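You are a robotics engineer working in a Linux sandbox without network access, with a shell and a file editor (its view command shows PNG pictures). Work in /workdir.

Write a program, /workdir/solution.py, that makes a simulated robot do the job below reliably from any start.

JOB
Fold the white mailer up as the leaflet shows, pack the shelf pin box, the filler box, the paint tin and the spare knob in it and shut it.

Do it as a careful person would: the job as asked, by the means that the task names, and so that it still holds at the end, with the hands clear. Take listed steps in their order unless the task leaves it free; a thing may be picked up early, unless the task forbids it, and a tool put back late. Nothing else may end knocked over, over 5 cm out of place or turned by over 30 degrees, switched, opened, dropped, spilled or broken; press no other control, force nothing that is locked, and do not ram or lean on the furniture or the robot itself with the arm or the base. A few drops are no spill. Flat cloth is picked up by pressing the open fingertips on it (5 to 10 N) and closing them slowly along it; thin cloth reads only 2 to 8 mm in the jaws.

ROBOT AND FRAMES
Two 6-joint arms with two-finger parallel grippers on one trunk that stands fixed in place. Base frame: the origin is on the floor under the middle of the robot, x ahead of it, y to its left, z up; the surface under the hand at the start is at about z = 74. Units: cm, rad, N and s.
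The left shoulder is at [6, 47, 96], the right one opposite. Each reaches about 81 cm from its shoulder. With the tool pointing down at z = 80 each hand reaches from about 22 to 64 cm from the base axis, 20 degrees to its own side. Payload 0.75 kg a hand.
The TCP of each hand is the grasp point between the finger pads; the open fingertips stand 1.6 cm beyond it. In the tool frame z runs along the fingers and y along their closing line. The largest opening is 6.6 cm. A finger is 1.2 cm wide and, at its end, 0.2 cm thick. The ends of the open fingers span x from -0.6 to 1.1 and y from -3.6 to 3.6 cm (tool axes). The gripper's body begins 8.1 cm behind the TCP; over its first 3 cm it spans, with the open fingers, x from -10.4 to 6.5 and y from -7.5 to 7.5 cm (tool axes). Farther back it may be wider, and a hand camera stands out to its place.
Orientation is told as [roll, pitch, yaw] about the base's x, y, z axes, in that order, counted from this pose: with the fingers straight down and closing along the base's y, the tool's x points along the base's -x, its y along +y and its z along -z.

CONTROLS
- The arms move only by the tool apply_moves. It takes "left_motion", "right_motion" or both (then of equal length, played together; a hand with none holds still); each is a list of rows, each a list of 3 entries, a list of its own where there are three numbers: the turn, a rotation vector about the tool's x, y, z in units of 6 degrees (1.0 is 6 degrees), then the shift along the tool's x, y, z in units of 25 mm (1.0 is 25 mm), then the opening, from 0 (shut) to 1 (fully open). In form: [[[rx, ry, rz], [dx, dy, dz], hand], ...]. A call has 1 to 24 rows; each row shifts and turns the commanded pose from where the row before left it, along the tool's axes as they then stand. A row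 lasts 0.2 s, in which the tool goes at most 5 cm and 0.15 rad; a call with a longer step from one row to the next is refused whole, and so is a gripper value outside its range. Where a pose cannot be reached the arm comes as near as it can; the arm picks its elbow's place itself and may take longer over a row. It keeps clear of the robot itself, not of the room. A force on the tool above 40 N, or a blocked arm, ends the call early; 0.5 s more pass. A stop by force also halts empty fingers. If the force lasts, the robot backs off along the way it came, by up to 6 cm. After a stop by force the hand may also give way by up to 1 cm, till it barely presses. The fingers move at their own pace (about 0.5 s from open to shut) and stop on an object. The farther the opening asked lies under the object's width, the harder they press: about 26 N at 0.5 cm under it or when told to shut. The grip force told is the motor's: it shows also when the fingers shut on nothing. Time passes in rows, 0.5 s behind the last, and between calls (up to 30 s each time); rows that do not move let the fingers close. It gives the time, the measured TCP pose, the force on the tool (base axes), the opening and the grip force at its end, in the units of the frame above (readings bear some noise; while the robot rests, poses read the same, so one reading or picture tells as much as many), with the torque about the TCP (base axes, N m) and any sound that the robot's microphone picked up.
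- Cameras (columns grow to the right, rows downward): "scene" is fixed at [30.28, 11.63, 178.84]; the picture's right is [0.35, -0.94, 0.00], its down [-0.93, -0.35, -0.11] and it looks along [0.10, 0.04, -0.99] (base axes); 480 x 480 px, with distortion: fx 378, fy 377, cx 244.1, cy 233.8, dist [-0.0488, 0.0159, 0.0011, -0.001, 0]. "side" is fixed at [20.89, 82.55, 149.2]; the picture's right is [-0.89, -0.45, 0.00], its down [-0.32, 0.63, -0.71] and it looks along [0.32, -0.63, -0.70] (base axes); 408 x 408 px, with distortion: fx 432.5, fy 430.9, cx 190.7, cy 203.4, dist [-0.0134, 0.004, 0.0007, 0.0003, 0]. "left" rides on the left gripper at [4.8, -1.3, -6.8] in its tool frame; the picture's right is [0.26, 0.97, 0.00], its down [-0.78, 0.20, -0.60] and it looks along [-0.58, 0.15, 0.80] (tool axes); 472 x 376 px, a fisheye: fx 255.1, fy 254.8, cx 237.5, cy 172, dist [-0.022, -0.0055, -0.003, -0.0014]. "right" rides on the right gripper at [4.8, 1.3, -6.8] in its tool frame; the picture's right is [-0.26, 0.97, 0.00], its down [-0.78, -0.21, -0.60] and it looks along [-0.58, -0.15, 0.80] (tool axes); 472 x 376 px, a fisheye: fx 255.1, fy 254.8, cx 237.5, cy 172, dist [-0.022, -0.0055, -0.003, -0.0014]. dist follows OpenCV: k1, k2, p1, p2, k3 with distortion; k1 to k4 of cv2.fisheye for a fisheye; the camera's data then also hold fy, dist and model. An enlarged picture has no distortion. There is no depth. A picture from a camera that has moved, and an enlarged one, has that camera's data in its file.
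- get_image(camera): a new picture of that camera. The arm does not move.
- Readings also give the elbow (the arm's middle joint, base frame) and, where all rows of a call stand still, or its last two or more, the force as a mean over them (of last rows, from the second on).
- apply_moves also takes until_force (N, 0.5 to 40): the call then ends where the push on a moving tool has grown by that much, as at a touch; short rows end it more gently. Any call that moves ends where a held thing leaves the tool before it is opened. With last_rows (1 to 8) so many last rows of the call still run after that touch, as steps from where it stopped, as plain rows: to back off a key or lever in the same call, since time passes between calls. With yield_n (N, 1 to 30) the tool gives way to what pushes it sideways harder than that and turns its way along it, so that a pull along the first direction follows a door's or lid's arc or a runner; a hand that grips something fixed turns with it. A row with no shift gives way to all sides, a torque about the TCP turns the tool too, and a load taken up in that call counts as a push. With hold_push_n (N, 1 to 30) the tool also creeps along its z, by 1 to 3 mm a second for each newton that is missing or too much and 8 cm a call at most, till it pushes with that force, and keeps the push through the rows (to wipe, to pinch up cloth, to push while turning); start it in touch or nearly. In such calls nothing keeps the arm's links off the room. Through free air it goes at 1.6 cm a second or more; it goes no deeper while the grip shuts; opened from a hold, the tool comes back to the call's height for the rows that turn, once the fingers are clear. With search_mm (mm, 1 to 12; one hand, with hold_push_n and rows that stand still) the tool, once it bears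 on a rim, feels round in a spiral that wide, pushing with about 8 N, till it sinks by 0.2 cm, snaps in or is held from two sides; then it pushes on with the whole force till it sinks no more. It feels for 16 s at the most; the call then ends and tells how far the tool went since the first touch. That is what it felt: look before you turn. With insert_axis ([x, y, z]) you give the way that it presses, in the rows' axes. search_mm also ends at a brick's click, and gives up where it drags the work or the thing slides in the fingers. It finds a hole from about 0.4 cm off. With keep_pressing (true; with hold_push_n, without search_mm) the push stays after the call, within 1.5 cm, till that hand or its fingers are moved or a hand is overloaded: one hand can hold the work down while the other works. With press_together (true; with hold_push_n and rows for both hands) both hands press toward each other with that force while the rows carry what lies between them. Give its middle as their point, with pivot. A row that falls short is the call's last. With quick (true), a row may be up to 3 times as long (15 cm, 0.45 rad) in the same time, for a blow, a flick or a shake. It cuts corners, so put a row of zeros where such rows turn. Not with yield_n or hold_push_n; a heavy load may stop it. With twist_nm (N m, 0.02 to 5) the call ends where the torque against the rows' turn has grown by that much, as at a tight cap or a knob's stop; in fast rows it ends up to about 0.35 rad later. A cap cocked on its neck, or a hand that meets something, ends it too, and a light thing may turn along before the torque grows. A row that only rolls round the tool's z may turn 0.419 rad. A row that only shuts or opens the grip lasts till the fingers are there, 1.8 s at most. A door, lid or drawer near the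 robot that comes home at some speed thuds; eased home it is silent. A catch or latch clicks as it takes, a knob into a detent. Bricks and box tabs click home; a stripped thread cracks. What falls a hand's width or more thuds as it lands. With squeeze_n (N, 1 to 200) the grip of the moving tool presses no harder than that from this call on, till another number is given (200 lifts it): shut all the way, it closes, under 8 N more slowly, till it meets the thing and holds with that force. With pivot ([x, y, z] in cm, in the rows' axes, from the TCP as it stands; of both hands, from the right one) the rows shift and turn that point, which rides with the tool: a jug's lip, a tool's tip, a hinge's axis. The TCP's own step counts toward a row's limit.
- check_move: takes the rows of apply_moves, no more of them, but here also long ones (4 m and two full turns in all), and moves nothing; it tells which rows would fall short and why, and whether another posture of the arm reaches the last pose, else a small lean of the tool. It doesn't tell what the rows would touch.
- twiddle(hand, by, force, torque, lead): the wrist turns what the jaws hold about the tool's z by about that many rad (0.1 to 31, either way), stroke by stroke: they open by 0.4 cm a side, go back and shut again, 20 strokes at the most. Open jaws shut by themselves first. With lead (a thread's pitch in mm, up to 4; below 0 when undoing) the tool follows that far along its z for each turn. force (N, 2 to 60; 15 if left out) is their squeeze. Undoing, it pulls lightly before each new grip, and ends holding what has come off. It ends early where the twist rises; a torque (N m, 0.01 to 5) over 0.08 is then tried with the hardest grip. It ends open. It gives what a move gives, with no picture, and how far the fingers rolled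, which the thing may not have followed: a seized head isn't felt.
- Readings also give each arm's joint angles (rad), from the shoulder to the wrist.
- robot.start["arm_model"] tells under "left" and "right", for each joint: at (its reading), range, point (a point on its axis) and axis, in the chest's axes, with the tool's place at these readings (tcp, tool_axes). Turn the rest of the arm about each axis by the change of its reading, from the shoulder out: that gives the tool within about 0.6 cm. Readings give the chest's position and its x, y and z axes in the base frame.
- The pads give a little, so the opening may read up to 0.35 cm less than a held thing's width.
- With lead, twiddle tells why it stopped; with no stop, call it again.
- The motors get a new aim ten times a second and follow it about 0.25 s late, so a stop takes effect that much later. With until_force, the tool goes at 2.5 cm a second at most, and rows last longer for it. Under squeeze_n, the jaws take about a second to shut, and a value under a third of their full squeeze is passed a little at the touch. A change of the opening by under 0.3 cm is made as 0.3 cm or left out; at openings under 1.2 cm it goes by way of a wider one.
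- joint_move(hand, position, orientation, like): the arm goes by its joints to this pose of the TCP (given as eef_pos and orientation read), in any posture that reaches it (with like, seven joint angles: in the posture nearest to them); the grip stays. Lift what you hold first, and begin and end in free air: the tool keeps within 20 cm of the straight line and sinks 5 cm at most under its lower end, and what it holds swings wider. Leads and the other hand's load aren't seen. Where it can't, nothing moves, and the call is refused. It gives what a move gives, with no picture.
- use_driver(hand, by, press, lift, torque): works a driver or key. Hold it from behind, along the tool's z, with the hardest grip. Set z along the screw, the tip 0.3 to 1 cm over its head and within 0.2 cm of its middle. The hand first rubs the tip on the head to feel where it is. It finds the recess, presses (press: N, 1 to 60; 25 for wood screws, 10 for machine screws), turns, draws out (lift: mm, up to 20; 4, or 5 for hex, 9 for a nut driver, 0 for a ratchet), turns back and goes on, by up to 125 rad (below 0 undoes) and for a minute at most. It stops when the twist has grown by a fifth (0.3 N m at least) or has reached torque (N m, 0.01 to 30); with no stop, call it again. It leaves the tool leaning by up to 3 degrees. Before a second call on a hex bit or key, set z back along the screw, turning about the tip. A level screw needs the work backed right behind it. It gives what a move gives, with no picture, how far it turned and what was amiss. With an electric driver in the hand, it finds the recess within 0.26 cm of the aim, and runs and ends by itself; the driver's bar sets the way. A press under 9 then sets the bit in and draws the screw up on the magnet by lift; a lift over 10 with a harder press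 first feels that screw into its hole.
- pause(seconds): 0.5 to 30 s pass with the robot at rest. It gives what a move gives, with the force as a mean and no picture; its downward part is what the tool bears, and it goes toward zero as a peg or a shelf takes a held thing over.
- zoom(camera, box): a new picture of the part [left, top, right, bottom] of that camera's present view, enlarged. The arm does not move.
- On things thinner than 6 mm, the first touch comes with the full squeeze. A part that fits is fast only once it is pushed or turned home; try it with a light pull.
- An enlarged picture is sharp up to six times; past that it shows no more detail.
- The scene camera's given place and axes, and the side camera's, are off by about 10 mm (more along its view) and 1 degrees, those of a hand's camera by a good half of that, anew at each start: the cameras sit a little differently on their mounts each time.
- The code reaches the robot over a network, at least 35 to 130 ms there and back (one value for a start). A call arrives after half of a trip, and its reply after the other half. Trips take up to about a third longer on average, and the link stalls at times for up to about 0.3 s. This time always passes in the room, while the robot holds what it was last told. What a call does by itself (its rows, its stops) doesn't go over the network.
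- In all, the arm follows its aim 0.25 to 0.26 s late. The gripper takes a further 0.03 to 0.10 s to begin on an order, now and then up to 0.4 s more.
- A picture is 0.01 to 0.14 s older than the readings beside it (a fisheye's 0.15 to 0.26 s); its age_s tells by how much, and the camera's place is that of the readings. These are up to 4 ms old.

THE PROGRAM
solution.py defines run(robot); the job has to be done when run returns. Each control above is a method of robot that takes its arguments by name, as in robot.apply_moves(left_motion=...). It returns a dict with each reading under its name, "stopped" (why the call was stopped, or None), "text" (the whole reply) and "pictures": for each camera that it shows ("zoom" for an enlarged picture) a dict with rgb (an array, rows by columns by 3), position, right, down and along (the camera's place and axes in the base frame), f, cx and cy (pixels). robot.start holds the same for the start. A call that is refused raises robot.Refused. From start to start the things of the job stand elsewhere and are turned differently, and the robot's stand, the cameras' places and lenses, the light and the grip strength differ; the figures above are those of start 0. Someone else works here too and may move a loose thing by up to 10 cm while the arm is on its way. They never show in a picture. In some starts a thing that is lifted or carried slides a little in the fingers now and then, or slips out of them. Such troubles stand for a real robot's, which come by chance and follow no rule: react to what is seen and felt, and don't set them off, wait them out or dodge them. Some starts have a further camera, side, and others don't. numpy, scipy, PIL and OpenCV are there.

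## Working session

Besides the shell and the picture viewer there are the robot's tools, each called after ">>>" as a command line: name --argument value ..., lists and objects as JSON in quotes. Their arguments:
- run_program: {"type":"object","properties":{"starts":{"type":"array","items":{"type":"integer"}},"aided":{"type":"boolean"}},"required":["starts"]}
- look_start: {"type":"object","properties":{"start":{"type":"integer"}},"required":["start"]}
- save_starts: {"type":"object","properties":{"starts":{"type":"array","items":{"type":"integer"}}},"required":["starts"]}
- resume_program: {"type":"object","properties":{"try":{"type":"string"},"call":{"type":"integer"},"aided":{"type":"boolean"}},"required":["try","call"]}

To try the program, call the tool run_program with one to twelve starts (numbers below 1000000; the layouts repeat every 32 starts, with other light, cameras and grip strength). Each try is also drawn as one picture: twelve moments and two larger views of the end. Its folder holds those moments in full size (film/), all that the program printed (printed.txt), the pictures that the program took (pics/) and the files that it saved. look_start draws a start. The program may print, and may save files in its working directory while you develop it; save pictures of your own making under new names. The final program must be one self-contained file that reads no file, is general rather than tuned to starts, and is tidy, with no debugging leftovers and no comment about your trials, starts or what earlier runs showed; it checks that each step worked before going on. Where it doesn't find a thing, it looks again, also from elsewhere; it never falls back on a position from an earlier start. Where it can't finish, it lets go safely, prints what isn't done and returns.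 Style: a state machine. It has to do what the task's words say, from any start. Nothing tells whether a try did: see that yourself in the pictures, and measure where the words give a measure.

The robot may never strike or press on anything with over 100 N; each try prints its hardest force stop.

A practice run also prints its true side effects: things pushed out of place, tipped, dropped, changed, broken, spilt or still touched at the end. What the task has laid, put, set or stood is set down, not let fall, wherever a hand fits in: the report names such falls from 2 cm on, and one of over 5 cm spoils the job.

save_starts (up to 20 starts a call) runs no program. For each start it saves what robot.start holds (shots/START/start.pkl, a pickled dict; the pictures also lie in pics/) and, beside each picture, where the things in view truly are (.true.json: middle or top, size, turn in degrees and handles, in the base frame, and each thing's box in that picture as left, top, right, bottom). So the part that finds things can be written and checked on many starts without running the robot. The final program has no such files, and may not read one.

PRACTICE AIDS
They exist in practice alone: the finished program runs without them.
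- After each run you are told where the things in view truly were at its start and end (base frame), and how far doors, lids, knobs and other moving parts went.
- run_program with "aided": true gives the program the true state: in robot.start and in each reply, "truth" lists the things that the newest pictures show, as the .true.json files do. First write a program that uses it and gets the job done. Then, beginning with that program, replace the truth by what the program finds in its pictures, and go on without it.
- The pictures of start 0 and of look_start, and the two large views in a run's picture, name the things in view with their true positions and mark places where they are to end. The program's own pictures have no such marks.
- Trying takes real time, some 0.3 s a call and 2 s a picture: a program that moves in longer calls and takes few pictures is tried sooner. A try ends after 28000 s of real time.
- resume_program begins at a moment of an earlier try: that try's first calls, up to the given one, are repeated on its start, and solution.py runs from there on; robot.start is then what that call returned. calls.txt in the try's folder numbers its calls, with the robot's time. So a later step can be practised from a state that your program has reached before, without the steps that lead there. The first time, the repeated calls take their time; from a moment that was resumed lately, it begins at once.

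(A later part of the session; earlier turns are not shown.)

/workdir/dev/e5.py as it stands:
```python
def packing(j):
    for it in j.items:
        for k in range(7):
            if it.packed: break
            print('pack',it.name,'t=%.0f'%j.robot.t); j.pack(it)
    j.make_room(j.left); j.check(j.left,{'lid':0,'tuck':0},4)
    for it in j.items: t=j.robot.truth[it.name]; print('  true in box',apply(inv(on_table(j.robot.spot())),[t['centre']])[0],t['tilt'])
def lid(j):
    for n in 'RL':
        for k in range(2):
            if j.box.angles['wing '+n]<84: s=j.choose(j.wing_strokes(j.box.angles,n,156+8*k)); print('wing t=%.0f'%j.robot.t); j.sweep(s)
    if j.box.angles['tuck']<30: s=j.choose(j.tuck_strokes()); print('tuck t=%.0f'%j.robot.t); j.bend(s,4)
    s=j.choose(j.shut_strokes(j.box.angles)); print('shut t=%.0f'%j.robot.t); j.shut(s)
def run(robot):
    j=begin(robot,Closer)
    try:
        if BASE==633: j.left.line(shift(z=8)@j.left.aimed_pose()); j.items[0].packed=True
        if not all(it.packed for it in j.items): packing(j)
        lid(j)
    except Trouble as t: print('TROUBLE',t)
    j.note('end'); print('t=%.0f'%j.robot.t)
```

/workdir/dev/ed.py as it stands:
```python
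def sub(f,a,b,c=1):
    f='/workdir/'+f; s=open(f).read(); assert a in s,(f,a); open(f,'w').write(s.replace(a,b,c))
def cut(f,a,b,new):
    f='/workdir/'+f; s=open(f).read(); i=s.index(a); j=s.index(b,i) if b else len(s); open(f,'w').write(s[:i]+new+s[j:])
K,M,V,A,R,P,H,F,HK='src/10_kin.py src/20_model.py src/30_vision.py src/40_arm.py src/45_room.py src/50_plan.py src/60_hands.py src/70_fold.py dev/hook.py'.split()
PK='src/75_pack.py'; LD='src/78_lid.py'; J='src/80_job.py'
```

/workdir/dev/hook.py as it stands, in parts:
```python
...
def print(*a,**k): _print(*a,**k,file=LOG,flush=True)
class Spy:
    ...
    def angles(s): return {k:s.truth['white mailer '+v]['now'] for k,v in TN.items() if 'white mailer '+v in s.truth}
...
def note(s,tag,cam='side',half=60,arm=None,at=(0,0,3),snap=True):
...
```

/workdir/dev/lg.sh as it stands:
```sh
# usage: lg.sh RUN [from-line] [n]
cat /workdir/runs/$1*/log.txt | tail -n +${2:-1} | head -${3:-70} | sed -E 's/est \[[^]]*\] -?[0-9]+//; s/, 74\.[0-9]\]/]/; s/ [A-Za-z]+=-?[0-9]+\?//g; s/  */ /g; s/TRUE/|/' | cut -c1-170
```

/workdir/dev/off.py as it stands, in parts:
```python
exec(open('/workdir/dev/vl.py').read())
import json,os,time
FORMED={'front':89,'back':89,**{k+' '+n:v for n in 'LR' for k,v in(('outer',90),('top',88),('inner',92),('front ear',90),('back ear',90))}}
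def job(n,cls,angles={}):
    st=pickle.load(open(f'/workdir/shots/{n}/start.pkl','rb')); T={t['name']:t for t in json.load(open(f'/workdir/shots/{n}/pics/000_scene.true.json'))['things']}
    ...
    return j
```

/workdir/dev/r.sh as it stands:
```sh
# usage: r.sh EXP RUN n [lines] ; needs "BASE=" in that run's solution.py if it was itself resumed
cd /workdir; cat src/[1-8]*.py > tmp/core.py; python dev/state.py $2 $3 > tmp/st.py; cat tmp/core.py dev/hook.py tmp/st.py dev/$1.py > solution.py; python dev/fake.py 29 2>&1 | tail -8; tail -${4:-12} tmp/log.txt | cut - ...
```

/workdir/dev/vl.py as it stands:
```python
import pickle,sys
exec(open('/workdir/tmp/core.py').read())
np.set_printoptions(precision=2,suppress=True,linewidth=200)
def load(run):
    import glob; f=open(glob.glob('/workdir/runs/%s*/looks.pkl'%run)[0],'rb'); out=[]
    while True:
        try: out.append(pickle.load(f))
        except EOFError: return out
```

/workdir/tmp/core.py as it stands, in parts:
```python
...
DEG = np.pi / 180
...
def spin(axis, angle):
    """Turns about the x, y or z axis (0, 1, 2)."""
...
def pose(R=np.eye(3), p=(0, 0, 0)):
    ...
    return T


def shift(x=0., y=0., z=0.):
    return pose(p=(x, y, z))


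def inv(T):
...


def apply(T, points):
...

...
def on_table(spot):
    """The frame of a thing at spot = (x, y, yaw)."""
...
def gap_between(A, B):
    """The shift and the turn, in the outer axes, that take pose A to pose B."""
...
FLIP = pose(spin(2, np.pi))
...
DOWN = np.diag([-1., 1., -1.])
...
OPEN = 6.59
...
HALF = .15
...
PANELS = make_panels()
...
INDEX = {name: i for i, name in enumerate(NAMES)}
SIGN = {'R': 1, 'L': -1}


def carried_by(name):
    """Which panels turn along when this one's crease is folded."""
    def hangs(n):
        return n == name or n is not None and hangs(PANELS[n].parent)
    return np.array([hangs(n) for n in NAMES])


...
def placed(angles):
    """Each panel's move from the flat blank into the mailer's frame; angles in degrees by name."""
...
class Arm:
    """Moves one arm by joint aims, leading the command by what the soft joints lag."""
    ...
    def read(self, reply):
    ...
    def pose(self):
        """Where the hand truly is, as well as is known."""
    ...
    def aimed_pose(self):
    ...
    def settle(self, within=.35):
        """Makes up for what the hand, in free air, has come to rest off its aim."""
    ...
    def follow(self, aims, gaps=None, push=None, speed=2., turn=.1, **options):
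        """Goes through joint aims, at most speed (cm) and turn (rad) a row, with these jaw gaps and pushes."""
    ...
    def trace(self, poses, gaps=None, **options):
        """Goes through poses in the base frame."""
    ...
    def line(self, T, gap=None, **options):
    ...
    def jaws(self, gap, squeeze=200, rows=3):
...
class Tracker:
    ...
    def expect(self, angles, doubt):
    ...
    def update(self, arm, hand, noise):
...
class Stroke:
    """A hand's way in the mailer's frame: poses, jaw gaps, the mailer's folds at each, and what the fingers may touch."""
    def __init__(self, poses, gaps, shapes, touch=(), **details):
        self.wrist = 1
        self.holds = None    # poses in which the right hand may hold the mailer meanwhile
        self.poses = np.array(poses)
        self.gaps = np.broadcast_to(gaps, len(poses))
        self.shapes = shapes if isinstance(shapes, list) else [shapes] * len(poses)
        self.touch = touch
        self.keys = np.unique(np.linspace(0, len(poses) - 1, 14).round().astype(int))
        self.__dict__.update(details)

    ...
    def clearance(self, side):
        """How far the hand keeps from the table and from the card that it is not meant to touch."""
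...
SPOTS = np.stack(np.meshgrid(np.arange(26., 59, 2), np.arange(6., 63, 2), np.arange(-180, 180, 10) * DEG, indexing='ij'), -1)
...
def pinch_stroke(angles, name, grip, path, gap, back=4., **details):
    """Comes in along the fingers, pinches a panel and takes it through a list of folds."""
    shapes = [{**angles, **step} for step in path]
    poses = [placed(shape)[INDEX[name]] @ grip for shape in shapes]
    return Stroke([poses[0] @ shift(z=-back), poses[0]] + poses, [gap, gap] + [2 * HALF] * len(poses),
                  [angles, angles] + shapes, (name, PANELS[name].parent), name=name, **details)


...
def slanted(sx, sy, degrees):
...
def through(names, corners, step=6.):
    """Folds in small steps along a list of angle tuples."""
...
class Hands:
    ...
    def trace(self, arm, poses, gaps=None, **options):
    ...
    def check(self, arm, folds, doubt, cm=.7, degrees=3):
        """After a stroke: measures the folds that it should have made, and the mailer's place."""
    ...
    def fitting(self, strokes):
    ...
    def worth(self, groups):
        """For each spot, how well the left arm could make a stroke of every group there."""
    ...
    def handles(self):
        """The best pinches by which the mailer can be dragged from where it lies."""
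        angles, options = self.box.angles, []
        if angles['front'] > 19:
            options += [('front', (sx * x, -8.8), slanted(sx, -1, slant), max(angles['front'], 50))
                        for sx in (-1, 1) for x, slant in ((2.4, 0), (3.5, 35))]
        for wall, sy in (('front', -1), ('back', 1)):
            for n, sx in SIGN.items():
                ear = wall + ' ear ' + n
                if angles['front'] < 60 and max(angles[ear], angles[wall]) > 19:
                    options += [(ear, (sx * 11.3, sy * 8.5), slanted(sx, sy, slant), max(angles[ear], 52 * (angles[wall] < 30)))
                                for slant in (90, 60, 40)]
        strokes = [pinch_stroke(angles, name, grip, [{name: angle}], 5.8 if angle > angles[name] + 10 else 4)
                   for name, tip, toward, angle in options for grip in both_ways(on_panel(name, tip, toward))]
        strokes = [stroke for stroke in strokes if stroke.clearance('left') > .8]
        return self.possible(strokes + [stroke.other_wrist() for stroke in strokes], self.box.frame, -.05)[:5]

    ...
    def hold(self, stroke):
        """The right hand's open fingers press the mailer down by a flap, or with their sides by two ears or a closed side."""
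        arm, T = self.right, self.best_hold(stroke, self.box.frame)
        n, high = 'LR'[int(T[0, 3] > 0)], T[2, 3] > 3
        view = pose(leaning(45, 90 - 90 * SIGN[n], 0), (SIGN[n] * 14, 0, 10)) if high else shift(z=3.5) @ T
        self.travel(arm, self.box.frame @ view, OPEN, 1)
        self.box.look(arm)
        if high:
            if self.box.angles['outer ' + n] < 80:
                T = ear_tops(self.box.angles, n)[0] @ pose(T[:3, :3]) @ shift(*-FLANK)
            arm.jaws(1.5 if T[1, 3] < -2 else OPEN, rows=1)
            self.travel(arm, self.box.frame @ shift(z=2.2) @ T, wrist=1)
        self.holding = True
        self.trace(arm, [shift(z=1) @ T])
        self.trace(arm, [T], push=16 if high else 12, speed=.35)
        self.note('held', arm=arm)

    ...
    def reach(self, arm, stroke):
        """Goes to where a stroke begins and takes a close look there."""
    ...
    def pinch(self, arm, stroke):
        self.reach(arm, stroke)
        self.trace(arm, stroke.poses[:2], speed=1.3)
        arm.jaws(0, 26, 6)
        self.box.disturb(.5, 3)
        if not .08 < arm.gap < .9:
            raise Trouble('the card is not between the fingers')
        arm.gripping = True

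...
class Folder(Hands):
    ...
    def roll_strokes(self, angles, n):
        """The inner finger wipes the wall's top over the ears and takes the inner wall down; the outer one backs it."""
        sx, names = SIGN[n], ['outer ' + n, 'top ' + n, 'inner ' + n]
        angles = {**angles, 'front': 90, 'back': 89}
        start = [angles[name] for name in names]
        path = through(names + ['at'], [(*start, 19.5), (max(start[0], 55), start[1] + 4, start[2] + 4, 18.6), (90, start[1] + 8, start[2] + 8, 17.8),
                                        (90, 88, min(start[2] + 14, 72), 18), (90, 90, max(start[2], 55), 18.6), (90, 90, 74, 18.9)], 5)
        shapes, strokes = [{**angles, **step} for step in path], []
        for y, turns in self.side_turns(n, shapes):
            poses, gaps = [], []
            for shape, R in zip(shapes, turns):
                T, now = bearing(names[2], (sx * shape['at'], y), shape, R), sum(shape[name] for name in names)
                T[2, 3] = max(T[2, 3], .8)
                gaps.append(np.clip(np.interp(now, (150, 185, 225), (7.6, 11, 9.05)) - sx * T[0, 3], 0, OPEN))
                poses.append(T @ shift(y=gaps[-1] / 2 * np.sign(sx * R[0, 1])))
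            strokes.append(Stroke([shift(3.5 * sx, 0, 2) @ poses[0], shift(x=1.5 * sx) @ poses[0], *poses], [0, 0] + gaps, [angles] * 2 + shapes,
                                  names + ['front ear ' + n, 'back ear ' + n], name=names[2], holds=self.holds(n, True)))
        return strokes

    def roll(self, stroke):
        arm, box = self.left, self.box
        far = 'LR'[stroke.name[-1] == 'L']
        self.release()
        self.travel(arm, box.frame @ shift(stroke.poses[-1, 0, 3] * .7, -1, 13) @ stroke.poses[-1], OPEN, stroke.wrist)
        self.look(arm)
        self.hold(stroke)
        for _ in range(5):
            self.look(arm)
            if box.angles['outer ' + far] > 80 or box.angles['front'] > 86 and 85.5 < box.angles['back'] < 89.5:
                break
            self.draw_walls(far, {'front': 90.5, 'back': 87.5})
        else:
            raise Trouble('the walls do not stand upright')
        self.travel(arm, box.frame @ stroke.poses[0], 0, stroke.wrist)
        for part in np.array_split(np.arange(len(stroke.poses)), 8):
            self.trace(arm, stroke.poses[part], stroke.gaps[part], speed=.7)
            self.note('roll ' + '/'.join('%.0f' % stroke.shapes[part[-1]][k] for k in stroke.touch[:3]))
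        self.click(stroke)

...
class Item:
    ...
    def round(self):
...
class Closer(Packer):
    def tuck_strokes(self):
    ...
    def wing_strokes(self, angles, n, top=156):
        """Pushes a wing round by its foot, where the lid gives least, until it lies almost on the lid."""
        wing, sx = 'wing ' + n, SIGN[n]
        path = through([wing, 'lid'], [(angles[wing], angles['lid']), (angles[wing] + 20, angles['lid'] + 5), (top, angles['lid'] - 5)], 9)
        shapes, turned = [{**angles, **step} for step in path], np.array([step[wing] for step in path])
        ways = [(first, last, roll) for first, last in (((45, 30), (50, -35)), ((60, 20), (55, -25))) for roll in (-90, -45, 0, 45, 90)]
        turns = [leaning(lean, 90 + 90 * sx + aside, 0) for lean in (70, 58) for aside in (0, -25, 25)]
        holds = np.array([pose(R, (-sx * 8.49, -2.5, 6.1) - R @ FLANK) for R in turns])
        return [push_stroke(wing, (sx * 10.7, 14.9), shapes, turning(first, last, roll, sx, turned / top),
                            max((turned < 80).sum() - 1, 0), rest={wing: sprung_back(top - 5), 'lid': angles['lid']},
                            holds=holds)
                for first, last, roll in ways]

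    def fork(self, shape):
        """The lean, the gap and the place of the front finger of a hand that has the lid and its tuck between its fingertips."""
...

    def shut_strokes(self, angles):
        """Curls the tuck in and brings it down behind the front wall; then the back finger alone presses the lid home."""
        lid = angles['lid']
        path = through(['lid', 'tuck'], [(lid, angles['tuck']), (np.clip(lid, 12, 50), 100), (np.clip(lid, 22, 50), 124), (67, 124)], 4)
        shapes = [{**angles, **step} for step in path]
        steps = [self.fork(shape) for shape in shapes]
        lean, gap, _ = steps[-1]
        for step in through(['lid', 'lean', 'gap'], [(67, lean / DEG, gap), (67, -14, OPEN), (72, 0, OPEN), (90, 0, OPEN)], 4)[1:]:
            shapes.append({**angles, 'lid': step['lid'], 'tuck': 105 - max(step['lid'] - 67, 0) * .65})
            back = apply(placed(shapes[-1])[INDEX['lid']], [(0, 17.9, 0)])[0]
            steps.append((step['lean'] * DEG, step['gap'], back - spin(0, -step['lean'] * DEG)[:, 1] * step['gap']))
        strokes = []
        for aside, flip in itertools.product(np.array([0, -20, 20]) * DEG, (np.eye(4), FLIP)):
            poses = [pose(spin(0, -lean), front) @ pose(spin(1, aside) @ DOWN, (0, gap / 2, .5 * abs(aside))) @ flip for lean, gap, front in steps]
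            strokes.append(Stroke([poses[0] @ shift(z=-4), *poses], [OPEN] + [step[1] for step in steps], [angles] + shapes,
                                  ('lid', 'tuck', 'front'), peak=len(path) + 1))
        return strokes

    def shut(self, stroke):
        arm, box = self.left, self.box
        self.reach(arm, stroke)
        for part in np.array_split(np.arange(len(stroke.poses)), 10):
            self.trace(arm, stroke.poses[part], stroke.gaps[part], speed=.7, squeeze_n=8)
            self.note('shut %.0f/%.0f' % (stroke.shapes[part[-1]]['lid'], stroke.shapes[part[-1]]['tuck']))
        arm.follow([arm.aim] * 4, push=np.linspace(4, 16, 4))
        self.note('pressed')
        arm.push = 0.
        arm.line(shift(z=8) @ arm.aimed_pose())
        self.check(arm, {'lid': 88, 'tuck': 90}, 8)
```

```bash
cd /workdir && python - <<'E'
exec(open('/workdir/dev/ed.py').read())
sub(LD,"top=156","top=166")
sub(LD,"(-sx * 8.49, -2.5, 6.1)","(-sx * 8.49, -2 * narrow, 6.1)")
sub(LD,"        holds = np.array([pose(R,","        narrow = angles['wing ' + OPPOSITE[n]] > 30\n        holds = np.array([pose(R,")
sub(LD,"(sx * 10.7, 14.9)","(sx * 11.5, 16)")
sub(LD,"holds=holds)","holds=holds, span=4.2 if narrow else OPEN)")
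sub(P,"        self.poses = np.array(poses)\n","        self.span = OPEN     # and its gap\n        self.poses = np.array(poses)\n")
sub(H,"arm.jaws(1.5 if T[1, 3] < -2 else OPEN, rows=1)","arm.jaws(stroke.span, rows=1)")
sub(M,"SIGN = {'R': 1, 'L': -1}\n","SIGN = {'R': 1, 'L': -1}\nOPPOSITE = {'R': 'L', 'L': 'R'}\n")
sub(F,"'LR'[stroke.name[-1] == 'L']","OPPOSITE[stroke.name[-1]]")
sub(H,"""        strokes = [pinch_stroke(angles, name, grip, [{name: angle}], 5.8 if angle > angles[name] + 10 else 4)
""","""        options += [('front ear ' + n, (sx * 11.3, -8.8), slanted(-sx, -1, slant), 90)
                    for n, sx in SIGN.items() if angles['inner ' + n] > 78 for slant in (15, 40)]
        strokes = [pinch_stroke(angles, name, grip, [{name: angle}], 5.8 if angle > angles[name] + 10 else 4)
""")
sub(H,"""    return Stroke([poses[0] @ shift(z=-back), poses[0]] + poses, [gap, gap] + [2 * HALF] * len(poses),
                  [angles, angles] + shapes, (name, PANELS[name].parent), name=name, **details)
""","""    around = side_names(name[-1]) if angles.get('inner ' + name[-1], 0) > 78 else []
    return Stroke([poses[0] @ shift(z=-back), poses[0]] + poses, [gap, gap] + [2 * HALF] * len(poses),
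                  [angles, angles] + shapes, (name, PANELS[name].parent, *around), name=name, **details)
""")
sub(M,"def carried_by(name):","def side_names(n):\n    return ['outer ' + n, 'top ' + n, 'inner ' + n]\n\n\ndef carried_by(name):")
sub(F,"['outer ' + n, 'top ' + n, 'inner ' + n]","side_names(n)")
sub(H,"if not .08 < arm.gap < .9:","if not .08 < arm.gap < 1.3:")
E
cat src/[1-8]*.py > tmp/core.py; cat src/45_room.py; cat > dev/p5.py <<'E'
exec(open('/workdir/dev/off.py').read())
j=job(29,Closer,{**FORMED,'wing R':95})
def show(tag,w):
    print(tag,(w>.1).sum(),' '.join('%d:%d'%(y,c) for y,c in zip(range(-180,180,10),(w>.1).sum((0,1))) if c), SPOTS[w>.1].min(0)[:2] if (w>.1).any() else '',SPOTS[w>.1].max(0)[:2] if (w>.1).any() else '')
t=time.time()
W=j.fitting(j.wing_strokes(j.box.angles,'L')); print(len(W),time.time()-t); show('wingL',j.worth([W]))
j.box.expect({'wing L':95},1); T=j.fitting(j.tuck_strokes()); show('tuck',j.worth([T]))
j.box.expect({'tuck':60},1); S=j.fitting(j.shut_strokes(j.box.angles)); show('shut',j.worth([S])); show('both',j.worth([T,S])); show('all',j.worth([W,T,S]))
j.box.x[:3]=45.9,12.7,-79*DEG; print([h.name for h in j.handles()])
j.box.expect({'wing L':70},1); W=j.wing_strokes(j.box.angles,'L'); print([round(s.clearance('left'),1) for s in W])
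E
OMP_NUM_THREADS=1 python dev/p5.py
```

```text
# ---------------------------------------------------------------- the table from above

CELL = .5
GRID = np.stack(np.meshgrid(np.arange(10, 95, CELL), np.arange(-50, 90, CELL), [TABLE], indexing='ij'), -1)[:, :, 0]
TRAY = np.array([(-8.5, -10, 1), (8.5, -10, 1), (8.5, 10, 1), (-8.5, 10, 1)])
STAND_FRONT = 17.5    # nothing on the table may come nearer to the robot's stand


def cells(points):
    return (points[..., :2] - GRID[0, 0, :2]) / CELL


def opened(mask, size):
    return cv2.morphologyEx(mask.astype(np.uint8), cv2.MORPH_OPEN, disc(size)) > 0


def grown(mask, size):
    return cv2.dilate(mask.astype(np.uint8), disc(size)) > 0


class TopView:
    """A picture laid on the table's plane and sorted into wood, white card and blue tray."""

    def __init__(self, picture, camera):
        self.eye = camera[:3, 3]
        pixels = project(picture, camera, GRID)
        self.seen = ((pixels > 0) & (pixels < np.array(picture['rgb'].shape[1::-1]) - 1)).all(-1)
        self.rgb = sample(cv2.GaussianBlur(picture['rgb'].astype(np.float32), (0, 0), .7), pixels) + 4
        warmth, bright = np.log(self.rgb[..., 0] / self.rgb[..., 2]), self.rgb.mean(-1)
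        middle = self.seen & (abs(GRID[..., 0] - 50) < 15) & (abs(GRID[..., 1] - 15) < 50)
        lit = middle & (bright > .6 * np.percentile(bright[middle], 80))
        pale, warm = np.percentile(warmth[lit], [5, 75])
        level = np.median(bright[lit & (warmth > (pale + warm) / 2)])
        self.wood = self.seen & (warmth > .5 * pale + .5 * warm) & (bright > .3 * level)
        self.blue = self.seen & (warmth < pale - .25)
        self.white = self.seen & ~self.wood & ~self.blue & (bright > .68 * level)

    def cover(self, polygons):
        """The cells that polygons in the base frame hide in this view."""
        mask = np.zeros(GRID.shape[:2], np.uint8)
        for points in polygons:
            points = self.eye + (points - self.eye) * (self.eye[2] - TABLE) / np.maximum(self.eye[2] - points[:, 2:], 3)
            cv2.fillPoly(mask, [(cells(points)[:, ::-1] * 8).round().astype(np.int32)], 1, shift=3)
        return mask > 0

    def find(self, colour, polygons, near, radius, yaws):
        """The spot within the radius where a thing's silhouette fits best, and how well it fits (up to 1)."""
        evidence = (2. * colour - self.wood - self.white - self.blue).astype(np.float32)
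        allowed = np.linalg.norm(GRID[..., :2] - near[:2], axis=-1) < radius
        i, j = cells(np.asarray(near, float)).round().astype(int)
        fits = []
        for yaw in yaws:
            inside = self.cover([apply(on_table([*GRID[i, j, :2], yaw]), polygon) for polygon in polygons])
            border = grown(inside, 11) & ~inside
            kernel = (inside / inside.sum() - border / border.sum()).astype(np.float32) / 2
            score = cv2.filter2D(evidence, -1, kernel, anchor=(int(j), int(i)), borderType=cv2.BORDER_CONSTANT) * allowed
            at = np.unravel_index(score.argmax(), score.shape)
            fits.append((score[at], *GRID[at][:2], yaw))
        return np.array(max(fits)[1:]), max(fits)[0]


class Room:
    """Where the table begins and what else stands on it."""

    def __init__(self, view, spot, angles):
        mailer = grown(view.cover([apply(on_table(spot), face) for face in faces(angles)]), 9)
        known = view.seen & ~mailer & (abs(GRID[..., 1] - 20) < 45)
        wooden = (view.wood & known).sum(1) > .35 * known.sum(1)
        self.front = GRID[np.convolve(wooden, np.ones(8), 'valid').argmax(), 0, 0]
        self.tray, score = view.find(view.blue, [TRAY], (42, -14), 30, np.arange(0, 180, 5) * DEG)
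        if score < .25:
            raise Trouble('the tray is not in sight')
        low = view.cover([apply(on_table(self.tray), TRAY * [1.05, 1.05, 0])])
        tall = opened(view.white & ~mailer & ~grown(low, 5) & (GRID[..., 0] > self.front + 3), 3)
        tall = opened(cv2.morphologyEx(tall.astype(np.uint8), cv2.MORPH_CLOSE, disc(9)), 9)
        self.free = cv2.distanceTransform((~(low | tall)).astype(np.uint8), cv2.DIST_L2, 3) * CELL
        rim = np.unique((GRID[tall & grown(~tall, 3)] / 3).round(), axis=0) * [3, 3, 0]
        self.tall = np.vstack([rim + (TABLE + z) * EZ for z in range(0, 30, 4)])
        self.points = np.vstack([self.tall, GRID[::4, ::4][low[::4, ::4]] + 2.6 * EZ])

    def margin(self, angles, frames):
        """How well the mailer, so folded, stands on the table and clear of other things in each of the frames."""
        points = card(angles)
        rim = cv2.convexHull(points[:, :2].astype(np.float32))[:, 0].astype(float)
        outline = np.vstack([rim, along_lines([np.vstack([rim, rim[:1]])], 5)[0][:, :2]])
        outline = apply(frames, points[np.linalg.norm(outline[:, None] - points[:, :2], axis=-1).argmin(1)])
        stands = apply(frames, np.vstack([np.insert(PANELS['floor'].outline, 2, 0, 1), points.mean(0) * 1.5]))
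        at = np.clip(cells(outline).round().astype(int), 0, np.array(self.free.shape) - 1)
        return np.min([self.free[at[..., 0], at[..., 1]].min(-1) - 1.5, outline[..., 0].min(-1) - STAND_FRONT,
                       stands[..., 0].min(-1) - self.front - .5], 0)
20 1.064598798751831
wingL 158 -110:1 -100:27 -90:45 -80:51 -70:25 -60:9 [36.  8.] [54. 24.]
tuck 6085 -180:287 -170:237 -160:222 -150:211 -140:204 -130:194 -120:193 -110:209 -100:199 -90:180 -80:211 -70:233 -60:256 -50:263 -40:268 -30:273 -20:259 -10:244 0:234 10:179 20:142 30:107 40:70 50:30 60:3 100:7 110:27 120:68 130:121 140:181 150:227 160:265 170:281 [38.  6.] [58. 62.]
shut 6153 -180:234 -170:186 -160:158 -150:132 -140:102 -130:69 -120:49 -110:62 -100:53 -90:39 -80:67 -70:89 -60:109 -50:149 -40:206 -30:246 -20:261 -10:257 0:275 10:232 20:217 30:202 40:188 50:171 60:155 70:146 80:144 90:120 100:165 110:184 120:216 130:246 140:266 150:265 160:255 170:238 [38.  6.] [58. 62.]
both 4281 -180:234 -170:186 -160:158 -150:132 -140:102 -130:69 -120:49 -110:62 -100:53 -90:39 -80:64 -70:88 -60:109 -50:149 -40:205 -30:242 -20:251 -10:243 0:234 10:179 20:142 30:107 40:70 50:30 60:3 100:1 110:22 120:68 130:121 140:180 150:214 160:237 170:238 [38.  6.] [58. 62.]
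all 22 -80:4 -70:11 -60:7 [40. 10.] [46. 22.]
['front ear L', 'front ear R', 'front ear R', 'front ear R', 'front ear L']
[np.float64(1.2), np.float64(0.5), np.float64(1.4), np.float64(0.8), np.float64(1.2), np.float64(1.4), np.float64(0.9), np.float64(1.4), np.float64(1.0), np.float64(1.4)]
```

```bash
cd /workdir && python - <<'E'
exec(open('/workdir/dev/ed.py').read())
sub('dev/e5.py',"156+8*k)); print","166+8*k),lambda:[j.shut_strokes({**j.box.angles,'wing L':95,'tuck':60})]); print")
E
NOW='{}' sh dev/r.sh e5 055 199 6
```

```text
FAKE ok 44 calls 58.60000000000029
restored TRUE [45.9, 12.7, 74.1] -79 F=90 B=90 T=59? feL=90 beL=90? wL=70? oL=90 tL=94? iL=85? feR=90 beR=90 wR=93? oR=90 tR=94 iR=85
wing t=0
drag by front ear R to [ 48.  14. -60.]
shut t=36
t=59
resume 055_start29 call 832
```

>>> resume_program --try "055_start29" --call 832 --aided true

```text
start 29: the program ran to its end; ended at 1734 s after 60 calls; force stops 0; side effects: none; picture: runs/056_start29/film.png
truly, at the start (base frame, cm): white mailer middle [46.4, 25.6, 74.1], turned -66.0 degrees; shelf pin box middle [46.0, -19.1, 75.4], turned 152.0 degrees; white mailer inside top [46.8, 25.8, 74.3], turned -66.0 degrees; filler box middle [39.9, -14.3, 75.3], turned -125.0 degrees; paint tin middle [51.1, -10.9, 75.5], turned 148.0 degrees; spare knob middle [44.9, -6.6, 75.5], turned 148.0 degrees; white mailer front wall middle [38.9, 22.2, 74.1], turned to 0.0 degrees (shut 90.0, open 0.0); white mailer right front ear middle [43.4, 12.3, 74.1], turned to -0.0 degrees (shut 90.0, open 0.0); white mailer right outer wall middle [51.3, 14.9, 74.1], turned to -0.0 degrees (shut 90.0, open 0.0); white mailer left front ear middle [34.5, 32.1, 74.1], turned to -0.0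 degrees (shut 90.0, open 0.0); white mailer right wall top middle [52.6, 11.9, 74.1], turned to 0.0 degrees (shut 90.0, open 0.0); white mailer left outer wall middle [41.6, 36.3, 74.1], turned to -0.0 degrees (shut 90.0, open 0.0); white mailer back wall middle [54.0, 29.0, 74.1], turned to -0.0 degrees (shut 90.0, open 0.0); white mailer right inner wall middle [53.9, 9.0, 74.1], turned to 0.0 degrees (shut 90.0, open 0.0); white mailer right back ear middle [58.3, 19.1, 74.1], turned to 0.0 degrees (shut 90.0, open 0.0); shallow blue tray middle [45.4, -13.0, 74.7], turned 148.0 degrees
truly, at the end (base frame, cm): white mailer middle [45.0, 13.3, 74.1], turned -51.0 degrees; shelf pin box middle [47.9, 11.4, 75.3], turned 39.0 degrees; white mailer inside top [45.3, 13.5, 74.3], turned -51.0 degrees; filler box middle [42.5, 17.7, 75.2], turned -143.0 degrees; paint tin middle [51.6, -11.6, 75.5], turned 157.0 degrees; spare knob middle [46.6, 16.2, 75.4], turned -77.0 degrees; white mailer tuck flap middle [41.1, 10.2, 86.4], turned to 54.8 degrees (shut 90.0, open 0.0); white mailer left lid wing middle [40.4, 19.0, 82.0], turned to 99.6 degrees (shut 90.0, open 0.0); white mailer lid middle [46.1, 14.2, 83.5], turned to 46.8 degrees (shut 90.0, open 0.0); white mailer left wall top middle [39.7, 20.0, 79.9], turned to 92.9 degrees (shut 90.0, open 0.0); white mailer left inner wall middle [39.9, 19.7, 77.1], turned to 86.4 degrees (shut 90.0, open 0.0); white mailer left outer wall middle [39.5, 20.2, 77.1], turned to 89.5 degrees (shut 90.0, open 0.0); white mailer front wall middle [40.8, 10.0, 77.0], turned to 90.9 degrees (shut 90.0, open 0.0); white mailer right lid wing middle [49.5, 7.5, 81.9], turned to 98.3 degrees (shut 90.0, open 0.0); white mailer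 back wall middle [49.2, 16.6, 77.1], turned to 91.2 degrees (shut 90.0, open 0.0); white mailer right wall top middle [50.3, 6.6, 79.9], turned to 93.7 degrees (shut 90.0, open 0.0)
truly, parts that move: white mailer front wall turns from 90 (shut) to 0 (open) degrees: 0 at the start, 0 to 91.3 on the way, 90.9 at the end; white mailer right front ear turns from 90 (shut) to 0 (open) degrees: -0 at the start, -0 to 90.1 on the way, 89.5 at the end; white mailer right outer wall turns from 90 (shut) to 0 (open) degrees: -0 at the start, -0 to 90.5 on the way, 89.5 at the end; white mailer left front ear turns from 90 (shut) to 0 (open) degrees: -0 at the start, -0 to 89.5 on the way, 89.5 at the end; white mailer right wall top turns from 90 (shut) to 0 (open) degrees: 0 at the start, 0 to 95.1 on the way, 93.7 at the end; white mailer left outer wall turns from 90 (shut) to 0 (open) degrees: -0 at the start, -0 to 89.8 on the way, 89.5 at the end; white mailer back wall turns from 90 (shut) to 0 (open) degrees: -0 at the start, -0 to 91.3 on the way, 91.2 at the end; white mailer right inner wall turns from 90 (shut) to 0 (open) degrees: 0 at the start, 0 to 99.4 on the way, 85.6 at the end
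```

```bash
cd /workdir && sh dev/lg.sh 056 1 120 | sed -E 's/ (feL|feR|oL|oR|tL|tR|iL|iR|beL|beR)=[0-9]+//g'; ls runs/056*/m*.png
```

```text
restored | [45.8, 13.3] -79 F=90 B=90 T=59 wL=95 wR=96
wing t=1625
 look7r 0.63/118 wR=93 wL=70 | [45.8, 13.3] -79 wL=95 wR=96
 with truth True 0.66
 held@12 gap 4.14 Fz 27 | [45.8, 13.3] -79 F=90 B=90 wL=95 wR=100
 look13l 0.68/61 wR=96 | [45.8, 13.3] -79 F=90 B=90 wL=95 wR=100
 peak@16 gap 0.00 Fz 3 | [45.8, 13.3] -79 F=90 L=-3 T=59 wL=167 wR=100
 look19l 0.63/152 | [45.8, 13.3] -79 F=90 B=89 T=59 wL=100 wR=100
drag by front ear L to [ 46. 14. -50.]
 look24l 0.71/67 B=81 | [46.0, 13.0] -78 F=90 B=89 T=58 wL=100 wR=98
 with truth True 0.76
 look30l 0.79/77 | [45.5, 13.3] -51 F=90 B=90 T=58 wL=100 wR=98
shut t=1695
 look33l 0.68/57 | [45.5, 13.3] -51 B=90 T=58 wL=100 wR=98
 shut 2/70@35 gap 6.56 Fz -1 | [45.5, 13.3] -51 B=90 L=4 T=67 wL=100 wR=98
 shut 8/89@37 gap 5.51 Fz 1 | [45.5, 13.3] -51 B=91 L=8 T=82 wL=100 wR=98
 shut 15/107@39 gap 4.70 Fz 4 | [45.5, 13.3] -51 F=90 B=91 L=13 T=101 wL=100 wR=98
 shut 22/124@42 gap 3.60 Fz 0 | [45.1, 13.2] -51 F=90 B=91 L=15 T=113 wL=100 wR=98
 shut 41/124@44 gap 3.58 Fz 3 | [45.1, 13.2] -51 F=90 B=91 L=31 T=113 wL=100 wR=98
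 shut 60/124@46 gap 3.61 Fz 5 | [45.3, 13.4] -51 F=90 B=91 L=52 T=115 wL=100 wR=98
 shut 67/105@48 gap 4.69 Fz -4 | [45.7, 13.6] -52 F=90 L=58 T=99 wL=100 wR=98
 shut 68/104@50 gap 6.60 Fz -3 | [45.7, 13.6] -51 F=90 L=56 T=76 wL=100 wR=98
 shut 76/99@52 gap 6.60 Fz 4 | [45.5, 13.5] -52 F=90 L=65 T=66 wL=100 wR=98
 shut 90/90@54 gap 6.60 Fz 5 | [45.5, 13.5] -52 F=90 L=79 T=66 wL=100 wR=98
 pressed@56 gap 6.60 Fz 12 | [45.4, 13.5] -52 F=91 L=86 T=51 wL=100 wR=98
 look59l FAIL 0.42/70 L=88 T=90 | [45.0, 13.3] -51 F=91 B=91 L=47 T=55 wL=100 wR=98
 with truth True 0.72
 end@60 gap 6.60 Fz -0 | [45.0, 13.3] -51 F=91 B=91 L=47 T=55 wL=100 wR=98
t=1732
runs/056_start29/m.png
```

View /workdir/runs/056_start29/m.png

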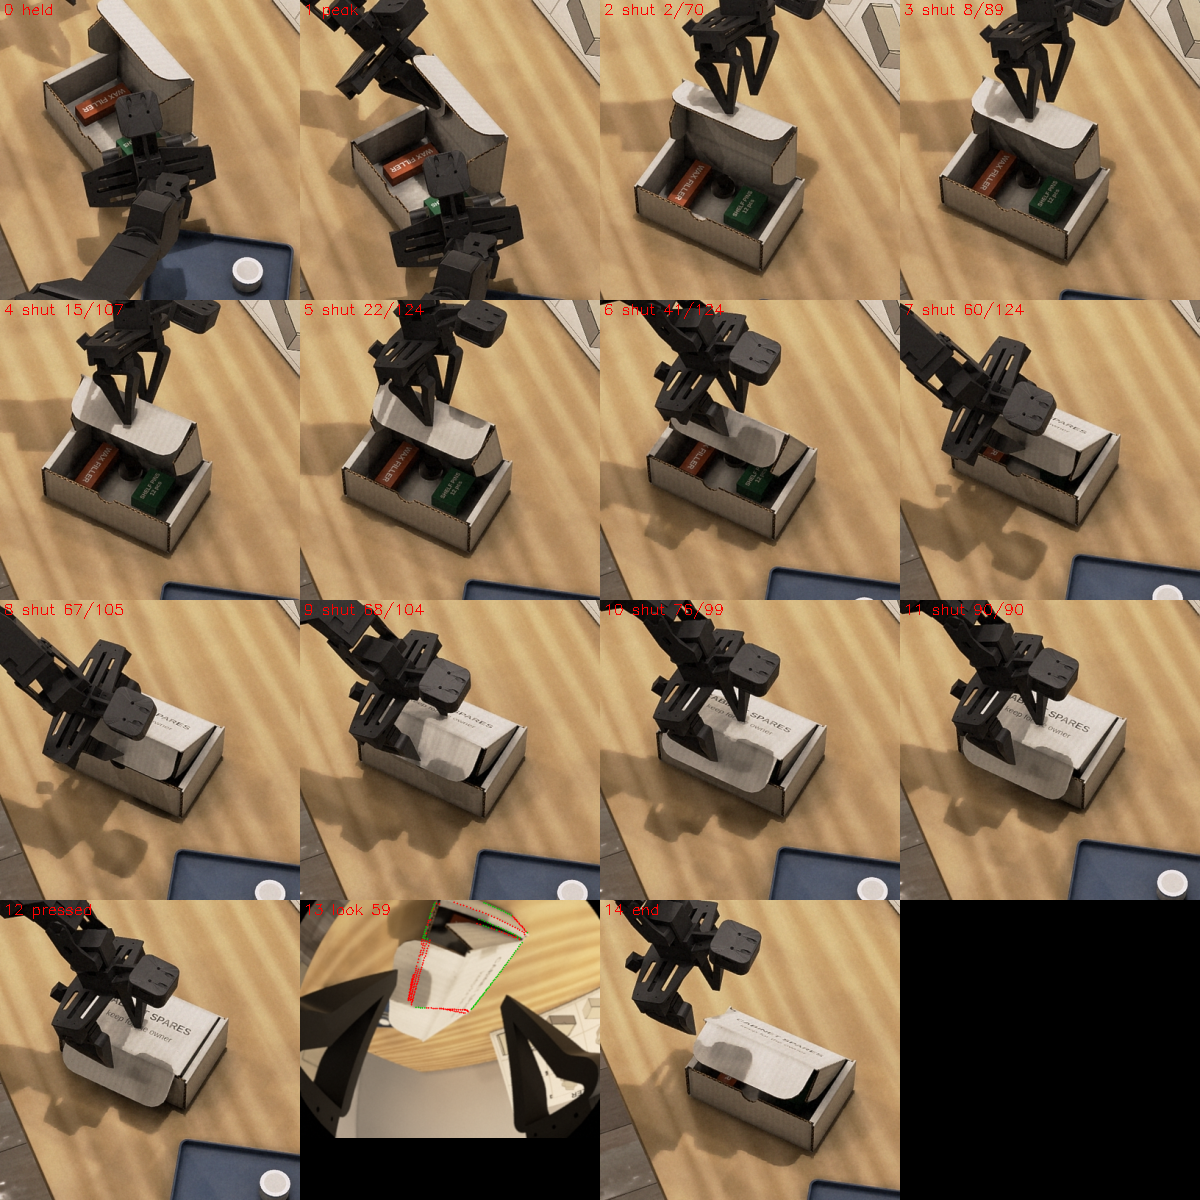

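```bash
cd /workdir && cat > dev/s1.py <<'E'
exec(open('/workdir/dev/vl.py').read())
import glob
f=open(glob.glob('/workdir/runs/%s*'%sys.argv[1])[0]+'/states.pkl','rb'); a,b=map(int,sys.argv[2:4]); side=(sys.argv+['left'])[4]
while True:
    try: k,S=pickle.load(f)
    except EOFError: break
    if k!='room' and a<=k<=b:
        A=Arm.__new__(Arm); A.__dict__.update(S['arms'][side]); t=S['truth']['white mailer']; Fr=inv(on_table([*t['centre'][:2],t['yaw']*DEG]))
        print(k,'aim',(Fr@A.aimed_pose())[:3,3].round(2),'servo',gap_between(Fr@A.aimed_pose(),Fr@A.pose())[:3].round(2),'trim',A.trim[:3].round(2),'h %.2f'%S['box']['x'][3],A.force.round())
E
python dev/s1.py 056 33 57
```

```text
33 aim [-1.62  8.33 20.86] servo [-0.05  0.31 -0.26] trim [0.02 0.17 0.19] h 0.09 [-11.   5.  -2.]
35 aim [ 0.28  5.15 16.49] servo [0.12 0.03 0.41] trim [0.02 0.17 0.19] h 0.09 [11. -5. -1.]
37 aim [ 0.28  3.39 15.19] servo [ 0.14 -0.01  0.62] trim [0.02 0.17 0.19] h 0.09 [ 9. -4.  1.]
39 aim [ 0.28  2.13 13.84] servo [ 0.17 -0.05  0.75] trim [0.02 0.17 0.19] h 0.09 [ 4. -1.  4.]
42 aim [ 0.45  1.84 12.92] servo [ 0.08 -0.    1.45] trim [0.02 0.17 0.19] h 0.09 [ 9. -5.  0.]
44 aim [ 0.45 -0.16 11.26] servo [ 0.05 -0.03  1.74] trim [0.02 0.17 0.19] h 0.09 [ 5. -5.  3.]
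46 aim [ 0.47 -1.8   9.05] servo [ 0.15 -0.26  1.46] trim [0.02 0.17 0.19] h 0.09 [ 0. -1.  5.]
48 aim [ 0.43 -3.19  8.02] servo [-0.02  0.24  1.43] trim [0.02 0.17 0.19] h 0.09 [ 4. -6. -4.]
50 aim [ 0.37 -4.26  8.29] servo [-0.05  0.68  1.4 ] trim [0.02 0.17 0.19] h 0.09 [ 0.  0. -3.]
52 aim [ 0.5  -4.35  8.09] servo [0.11 0.57 1.52] trim [0.02 0.17 0.19] h 0.09 [ 2. -1.  4.]
54 aim [ 0.5  -4.62  6.43] servo [0.08 0.35 1.53] trim [0.02 0.17 0.19] h 0.09 [ 2. -2.  5.]
56 aim [ 0.56 -4.54  6.43] servo [-0.45  0.22  0.69] trim [0.02 0.17 0.19] h 0.09 [ 5. -6. 12.]
```

```bash
cd /workdir && python - <<'E'
exec(open('/workdir/dev/ed.py').read())
cut(LD,"    def shut_strokes",None,'''    def shut_strokes(self, angles):
        """Curls the tuck in and brings it down behind the front wall; then the back finger alone presses the lid home."""
        lid = angles['lid']
        path = through(['lid', 'tuck'], [(lid, angles['tuck']), (np.clip(lid, 12, 48), 100), (np.clip(lid, 22, 48), 124), (75, 124)], 4)
        shapes = [{**angles, **step} for step in path]
        steps = [self.fork(shape) for shape in shapes]
        lean, gap, _ = steps[-1]
        for step in through(['lid', 'lean', 'gap'], [(75, lean / DEG, gap), (75, -12, 4.4), (75, -2, OPEN), (90, 0, OPEN)], 4)[1:]:
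            shapes.append({**angles, 'lid': step['lid'], 'tuck': 90 + (90 - step['lid']) * .65})
            back = apply(placed(shapes[-1])[INDEX['lid']], [(0, 17.9, 0)])[0]
            steps.append((step['lean'] * DEG, step['gap'], back - spin(0, -step['lean'] * DEG)[:, 1] * step['gap']))
        strokes = []
        for aside, flip in itertools.product(np.array([0, -20, 20]) * DEG, (np.eye(4), FLIP)):
            poses = [pose(spin(0, -lean), front) @ pose(spin(1, aside) @ DOWN, (0, gap / 2, .5 * abs(aside))) @ flip for lean, gap, front in steps]
            strokes.append(Stroke([poses[0] @ shift(z=-4), *poses], [OPEN] + [step[1] for step in steps], [angles] + shapes,
                                  ('lid', 'tuck', 'front'), peak=len(path) + 1))
        return strokes

    def shut(self, stroke):
        arm, peak = self.left, stroke.peak
        self.reach(arm, stroke)
        for part in np.split(np.arange(len(stroke.poses)), [3, peak // 2, peak - 5, peak, peak + 8]):
            self.trace(arm, stroke.poses[part], stroke.gaps[part], speed=.7, squeeze_n=8)
            arm.settle()
            self.note('shut %.0f/%.0f' % (stroke.shapes[part[-1]]['lid'], stroke.shapes[part[-1]]['tuck']))
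        arm.follow([arm.aim] * 4, push=np.linspace(4, 16, 4))
        self.note('pressed')
        arm.push = 0.
        arm.line(shift(z=8) @ arm.aimed_pose())
        self.check(arm, {'lid': 75, 'tuck': 80}, 20)
''')
E
sh dev/r.sh e5 055 199 2
```

```text
FAKE ok 43 calls 57.20000000000027
shut t=36
t=57
resume 055_start29 call 832
```

>>> resume_program --try "055_start29" --call 832 --aided true

```text
start 29: the program ran to its end; ended at 1741 s after 59 calls; force stops 0; side effects: none; picture: runs/057_start29/film.png
truly, at the start (base frame, cm): white mailer middle [46.4, 25.6, 74.1], turned -66.0 degrees; shelf pin box middle [46.0, -19.1, 75.4], turned 152.0 degrees; white mailer inside top [46.8, 25.8, 74.3], turned -66.0 degrees; filler box middle [39.9, -14.3, 75.3], turned -125.0 degrees; paint tin middle [51.1, -10.9, 75.5], turned 148.0 degrees; spare knob middle [44.9, -6.6, 75.5], turned 148.0 degrees; white mailer front wall middle [38.9, 22.2, 74.1], turned to 0.0 degrees (shut 90.0, open 0.0); white mailer right front ear middle [43.4, 12.3, 74.1], turned to -0.0 degrees (shut 90.0, open 0.0); white mailer right outer wall middle [51.3, 14.9, 74.1], turned to -0.0 degrees (shut 90.0, open 0.0); white mailer left front ear middle [34.5, 32.1, 74.1], turned to -0.0 degrees (shut 90.0, open 0.0); white mailer right wall top middle [52.6, 11.9, 74.1], turned to 0.0 degrees (shut 90.0, open 0.0); white mailer left outer wall middle [41.6, 36.3, 74.1], turned to -0.0 degrees (shut 90.0, open 0.0); white mailer back wall middle [54.0, 29.0, 74.1], turned to -0.0 degrees (shut 90.0, open 0.0); white mailer right inner wall middle [53.9, 9.0, 74.1], turned to 0.0 degrees (shut 90.0, open 0.0); white mailer right back ear middle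 [58.3, 19.1, 74.1], turned to 0.0 degrees (shut 90.0, open 0.0); shallow blue tray middle [45.4, -13.0, 74.7], turned 148.0 degrees
truly, at the end (base frame, cm): white mailer middle [48.0, 14.5, 74.1], turned -52.0 degrees; shelf pin box middle [50.6, 12.7, 75.3], turned 38.0 degrees; white mailer inside top [48.3, 14.8, 74.3], turned -52.0 degrees; filler box middle [45.3, 18.7, 75.2], turned -143.0 degrees; paint tin middle [51.6, -11.6, 75.5], turned 157.0 degrees; spare knob middle [49.4, 17.2, 75.4], turned -77.0 degrees; white mailer left wall top middle [42.7, 21.2, 79.9], turned to 93.3 degrees (shut 90.0, open 0.0); white mailer lid middle [48.0, 14.6, 79.7], turned to 91.3 degrees (shut 90.0, open 0.0); white mailer left front ear middle [40.3, 19.3, 76.9], turned to 89.5 degrees (shut 90.0, open 0.0); white mailer front wall middle [43.7, 11.2, 77.0], turned to 89.2 degrees (shut 90.0, open 0.0); white mailer left lid wing middle [43.5, 20.3, 77.6], turned to 100.0 degrees (shut 90.0, open 0.0); white mailer tuck flap middle [44.0, 11.4, 76.9], turned to 88.2 degrees (shut 90.0, open 0.0); white mailer left inner wall middle [43.0, 20.9, 77.1], turned to 86.0 degrees (shut 90.0, open 0.0); white mailer left outer wall middle [42.5, 21.5, 77.1], turned to 89.5 degrees (shut 90.0, open 0.0); white mailer right wall top middle [53.3, 7.8, 79.9], turned to 94.3 degrees (shut 90.0, open 0.0); white mailer back wall middle [52.2, 17.8, 77.1], turned to 91.2 degrees (shut 90.0, open 0.0)
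truly, parts that move: white mailer front wall turns from 90 (shut) to 0 (open) degrees: 0 at the start, 0 to 89.7 on the way, 89.2 at the end; white mailer right front ear turns from 90 (shut) to 0 (open) degrees: -0 at the start, -0 to 89.6 on the way, 89.5 at the end; white mailer right outer wall turns from 90 (shut) to 0 (open) degrees: -0 at the start, -0 to 90.1 on the way, 89.5 at the end; white mailer left front ear turns from 90 (shut) to 0 (open) degrees: -0 at the start, -0 to 89.5 on the way, 89.5 at the end; white mailer right wall top turns from 90 (shut) to 0 (open) degrees: 0 at the start, 0 to 94.8 on the way, 94.3 at the end; white mailer left outer wall turns from 90 (shut) to 0 (open) degrees: -0 at the start, -0 to 89.7 on the way, 89.5 at the end; white mailer back wall turns from 90 (shut) to 0 (open) degrees: -0 at the start, -0 to 91.3 on the way, 91.2 at the end; white mailer right inner wall turns from 90 (shut) to 0 (open) degrees: 0 at the start, 0 to 85 on the way, 85 at the end
```

```bash
cd /workdir && sh dev/lg.sh 057 10 120 | sed -E 's/ (feL|feR|oL|oR|tL|tR|iL|iR|beL|beR)=[0-9]+//g'; python dev/s1.py 057 33 57
```

```text
 look25l 0.73/67 B=81 | [46.0, 13.0] -78 F=90 B=89 T=58 wL=100
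 with truth True 0.77
 look31l 0.79/74 | [47.5, 13.3] -51 F=90 B=90 T=58 wL=100
shut t=1696
 look34l 0.66/56 | [47.5, 13.3] -51 B=90 T=58 wL=100 wR=98
 shut -0/62@37 gap 6.60 Fz -0 | [47.4, 13.3] -51 B=90 L=2 T=61 wL=100 wR=98
 shut 18/114@40 gap 4.14 Fz 5 | [47.5, 13.3] -51 F=90 B=91 L=16 T=108 wL=100 wR=98
 shut 56/124@43 gap 3.65 Fz 2 | [47.7, 13.8] -52 F=90 B=91 L=64 T=113 wL=100 wR=98
 shut 75/124@47 gap 3.54 Fz -4 | [48.4, 14.3] -52 F=90 L=80 T=98 wL=100 wR=98
 shut 75/100@50 gap 5.13 Fz 1 | [48.3, 14.3] -52 F=90 L=80 T=98 wL=100 wR=98
 shut 90/90@53 gap 6.60 Fz 5 | [48.4, 14.3] -52 F=89 L=91 T=88 wL=100 wR=98
 pressed@55 gap 6.60 Fz 17 | [48.3, 14.3] -52 F=89 L=91 T=88 wL=100 wR=98
 look58l 0.67/154 T=81 | [48.0, 14.5] -52 F=89 B=91 L=91 T=88 wL=100
 with truth True 0.62
 end@59 gap 6.60 Fz -1 | [48.0, 14.5] -52 F=89 B=91 L=91 T=88 wL=100
t=1738
34 aim [-1.64  8.2  20.88] servo [-0.08  0.25 -0.27] trim [0.03 0.14 0.17] h 0.08 [-12.   4.  -2.]
37 aim [ 0.29  5.86 17.  ] servo [ 0.03 -0.25  0.35] trim [0.03 0.14 0.17] h 0.08 [-1.  1. -0.]
40 aim [ 0.25  1.72 13.41] servo [0.2  0.04 0.73] trim [0.03 0.14 0.17] h 0.08 [ 5. -1.  5.]
43 aim [ 0.57 -2.24  9.48] servo [-0.05 -0.24 -0.48] trim [0.03 0.14 0.17] h 0.08 [ 3. -4.  2.]
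47 aim [ 0.55 -3.83  6.96] servo [-0.37  0.14 -0.28] trim [0.03 0.14 0.17] h 0.08 [-1.  1. -4.]
50 aim [ 0.64 -4.8   7.76] servo [0.28 0.14 1.26] trim [0.03 0.14 0.17] h 0.08 [-6.  8.  1.]
53 aim [ 0.6  -5.9   6.43] servo [0.1  0.13 0.06] trim [0.03 0.14 0.17] h 0.08 [-1.  1.  5.]
55 aim [ 0.66 -5.82  6.43] servo [0.04 0.14 0.02] trim [0.03 0.14 0.17] h 0.08 [ 4. -4. 17.]
```

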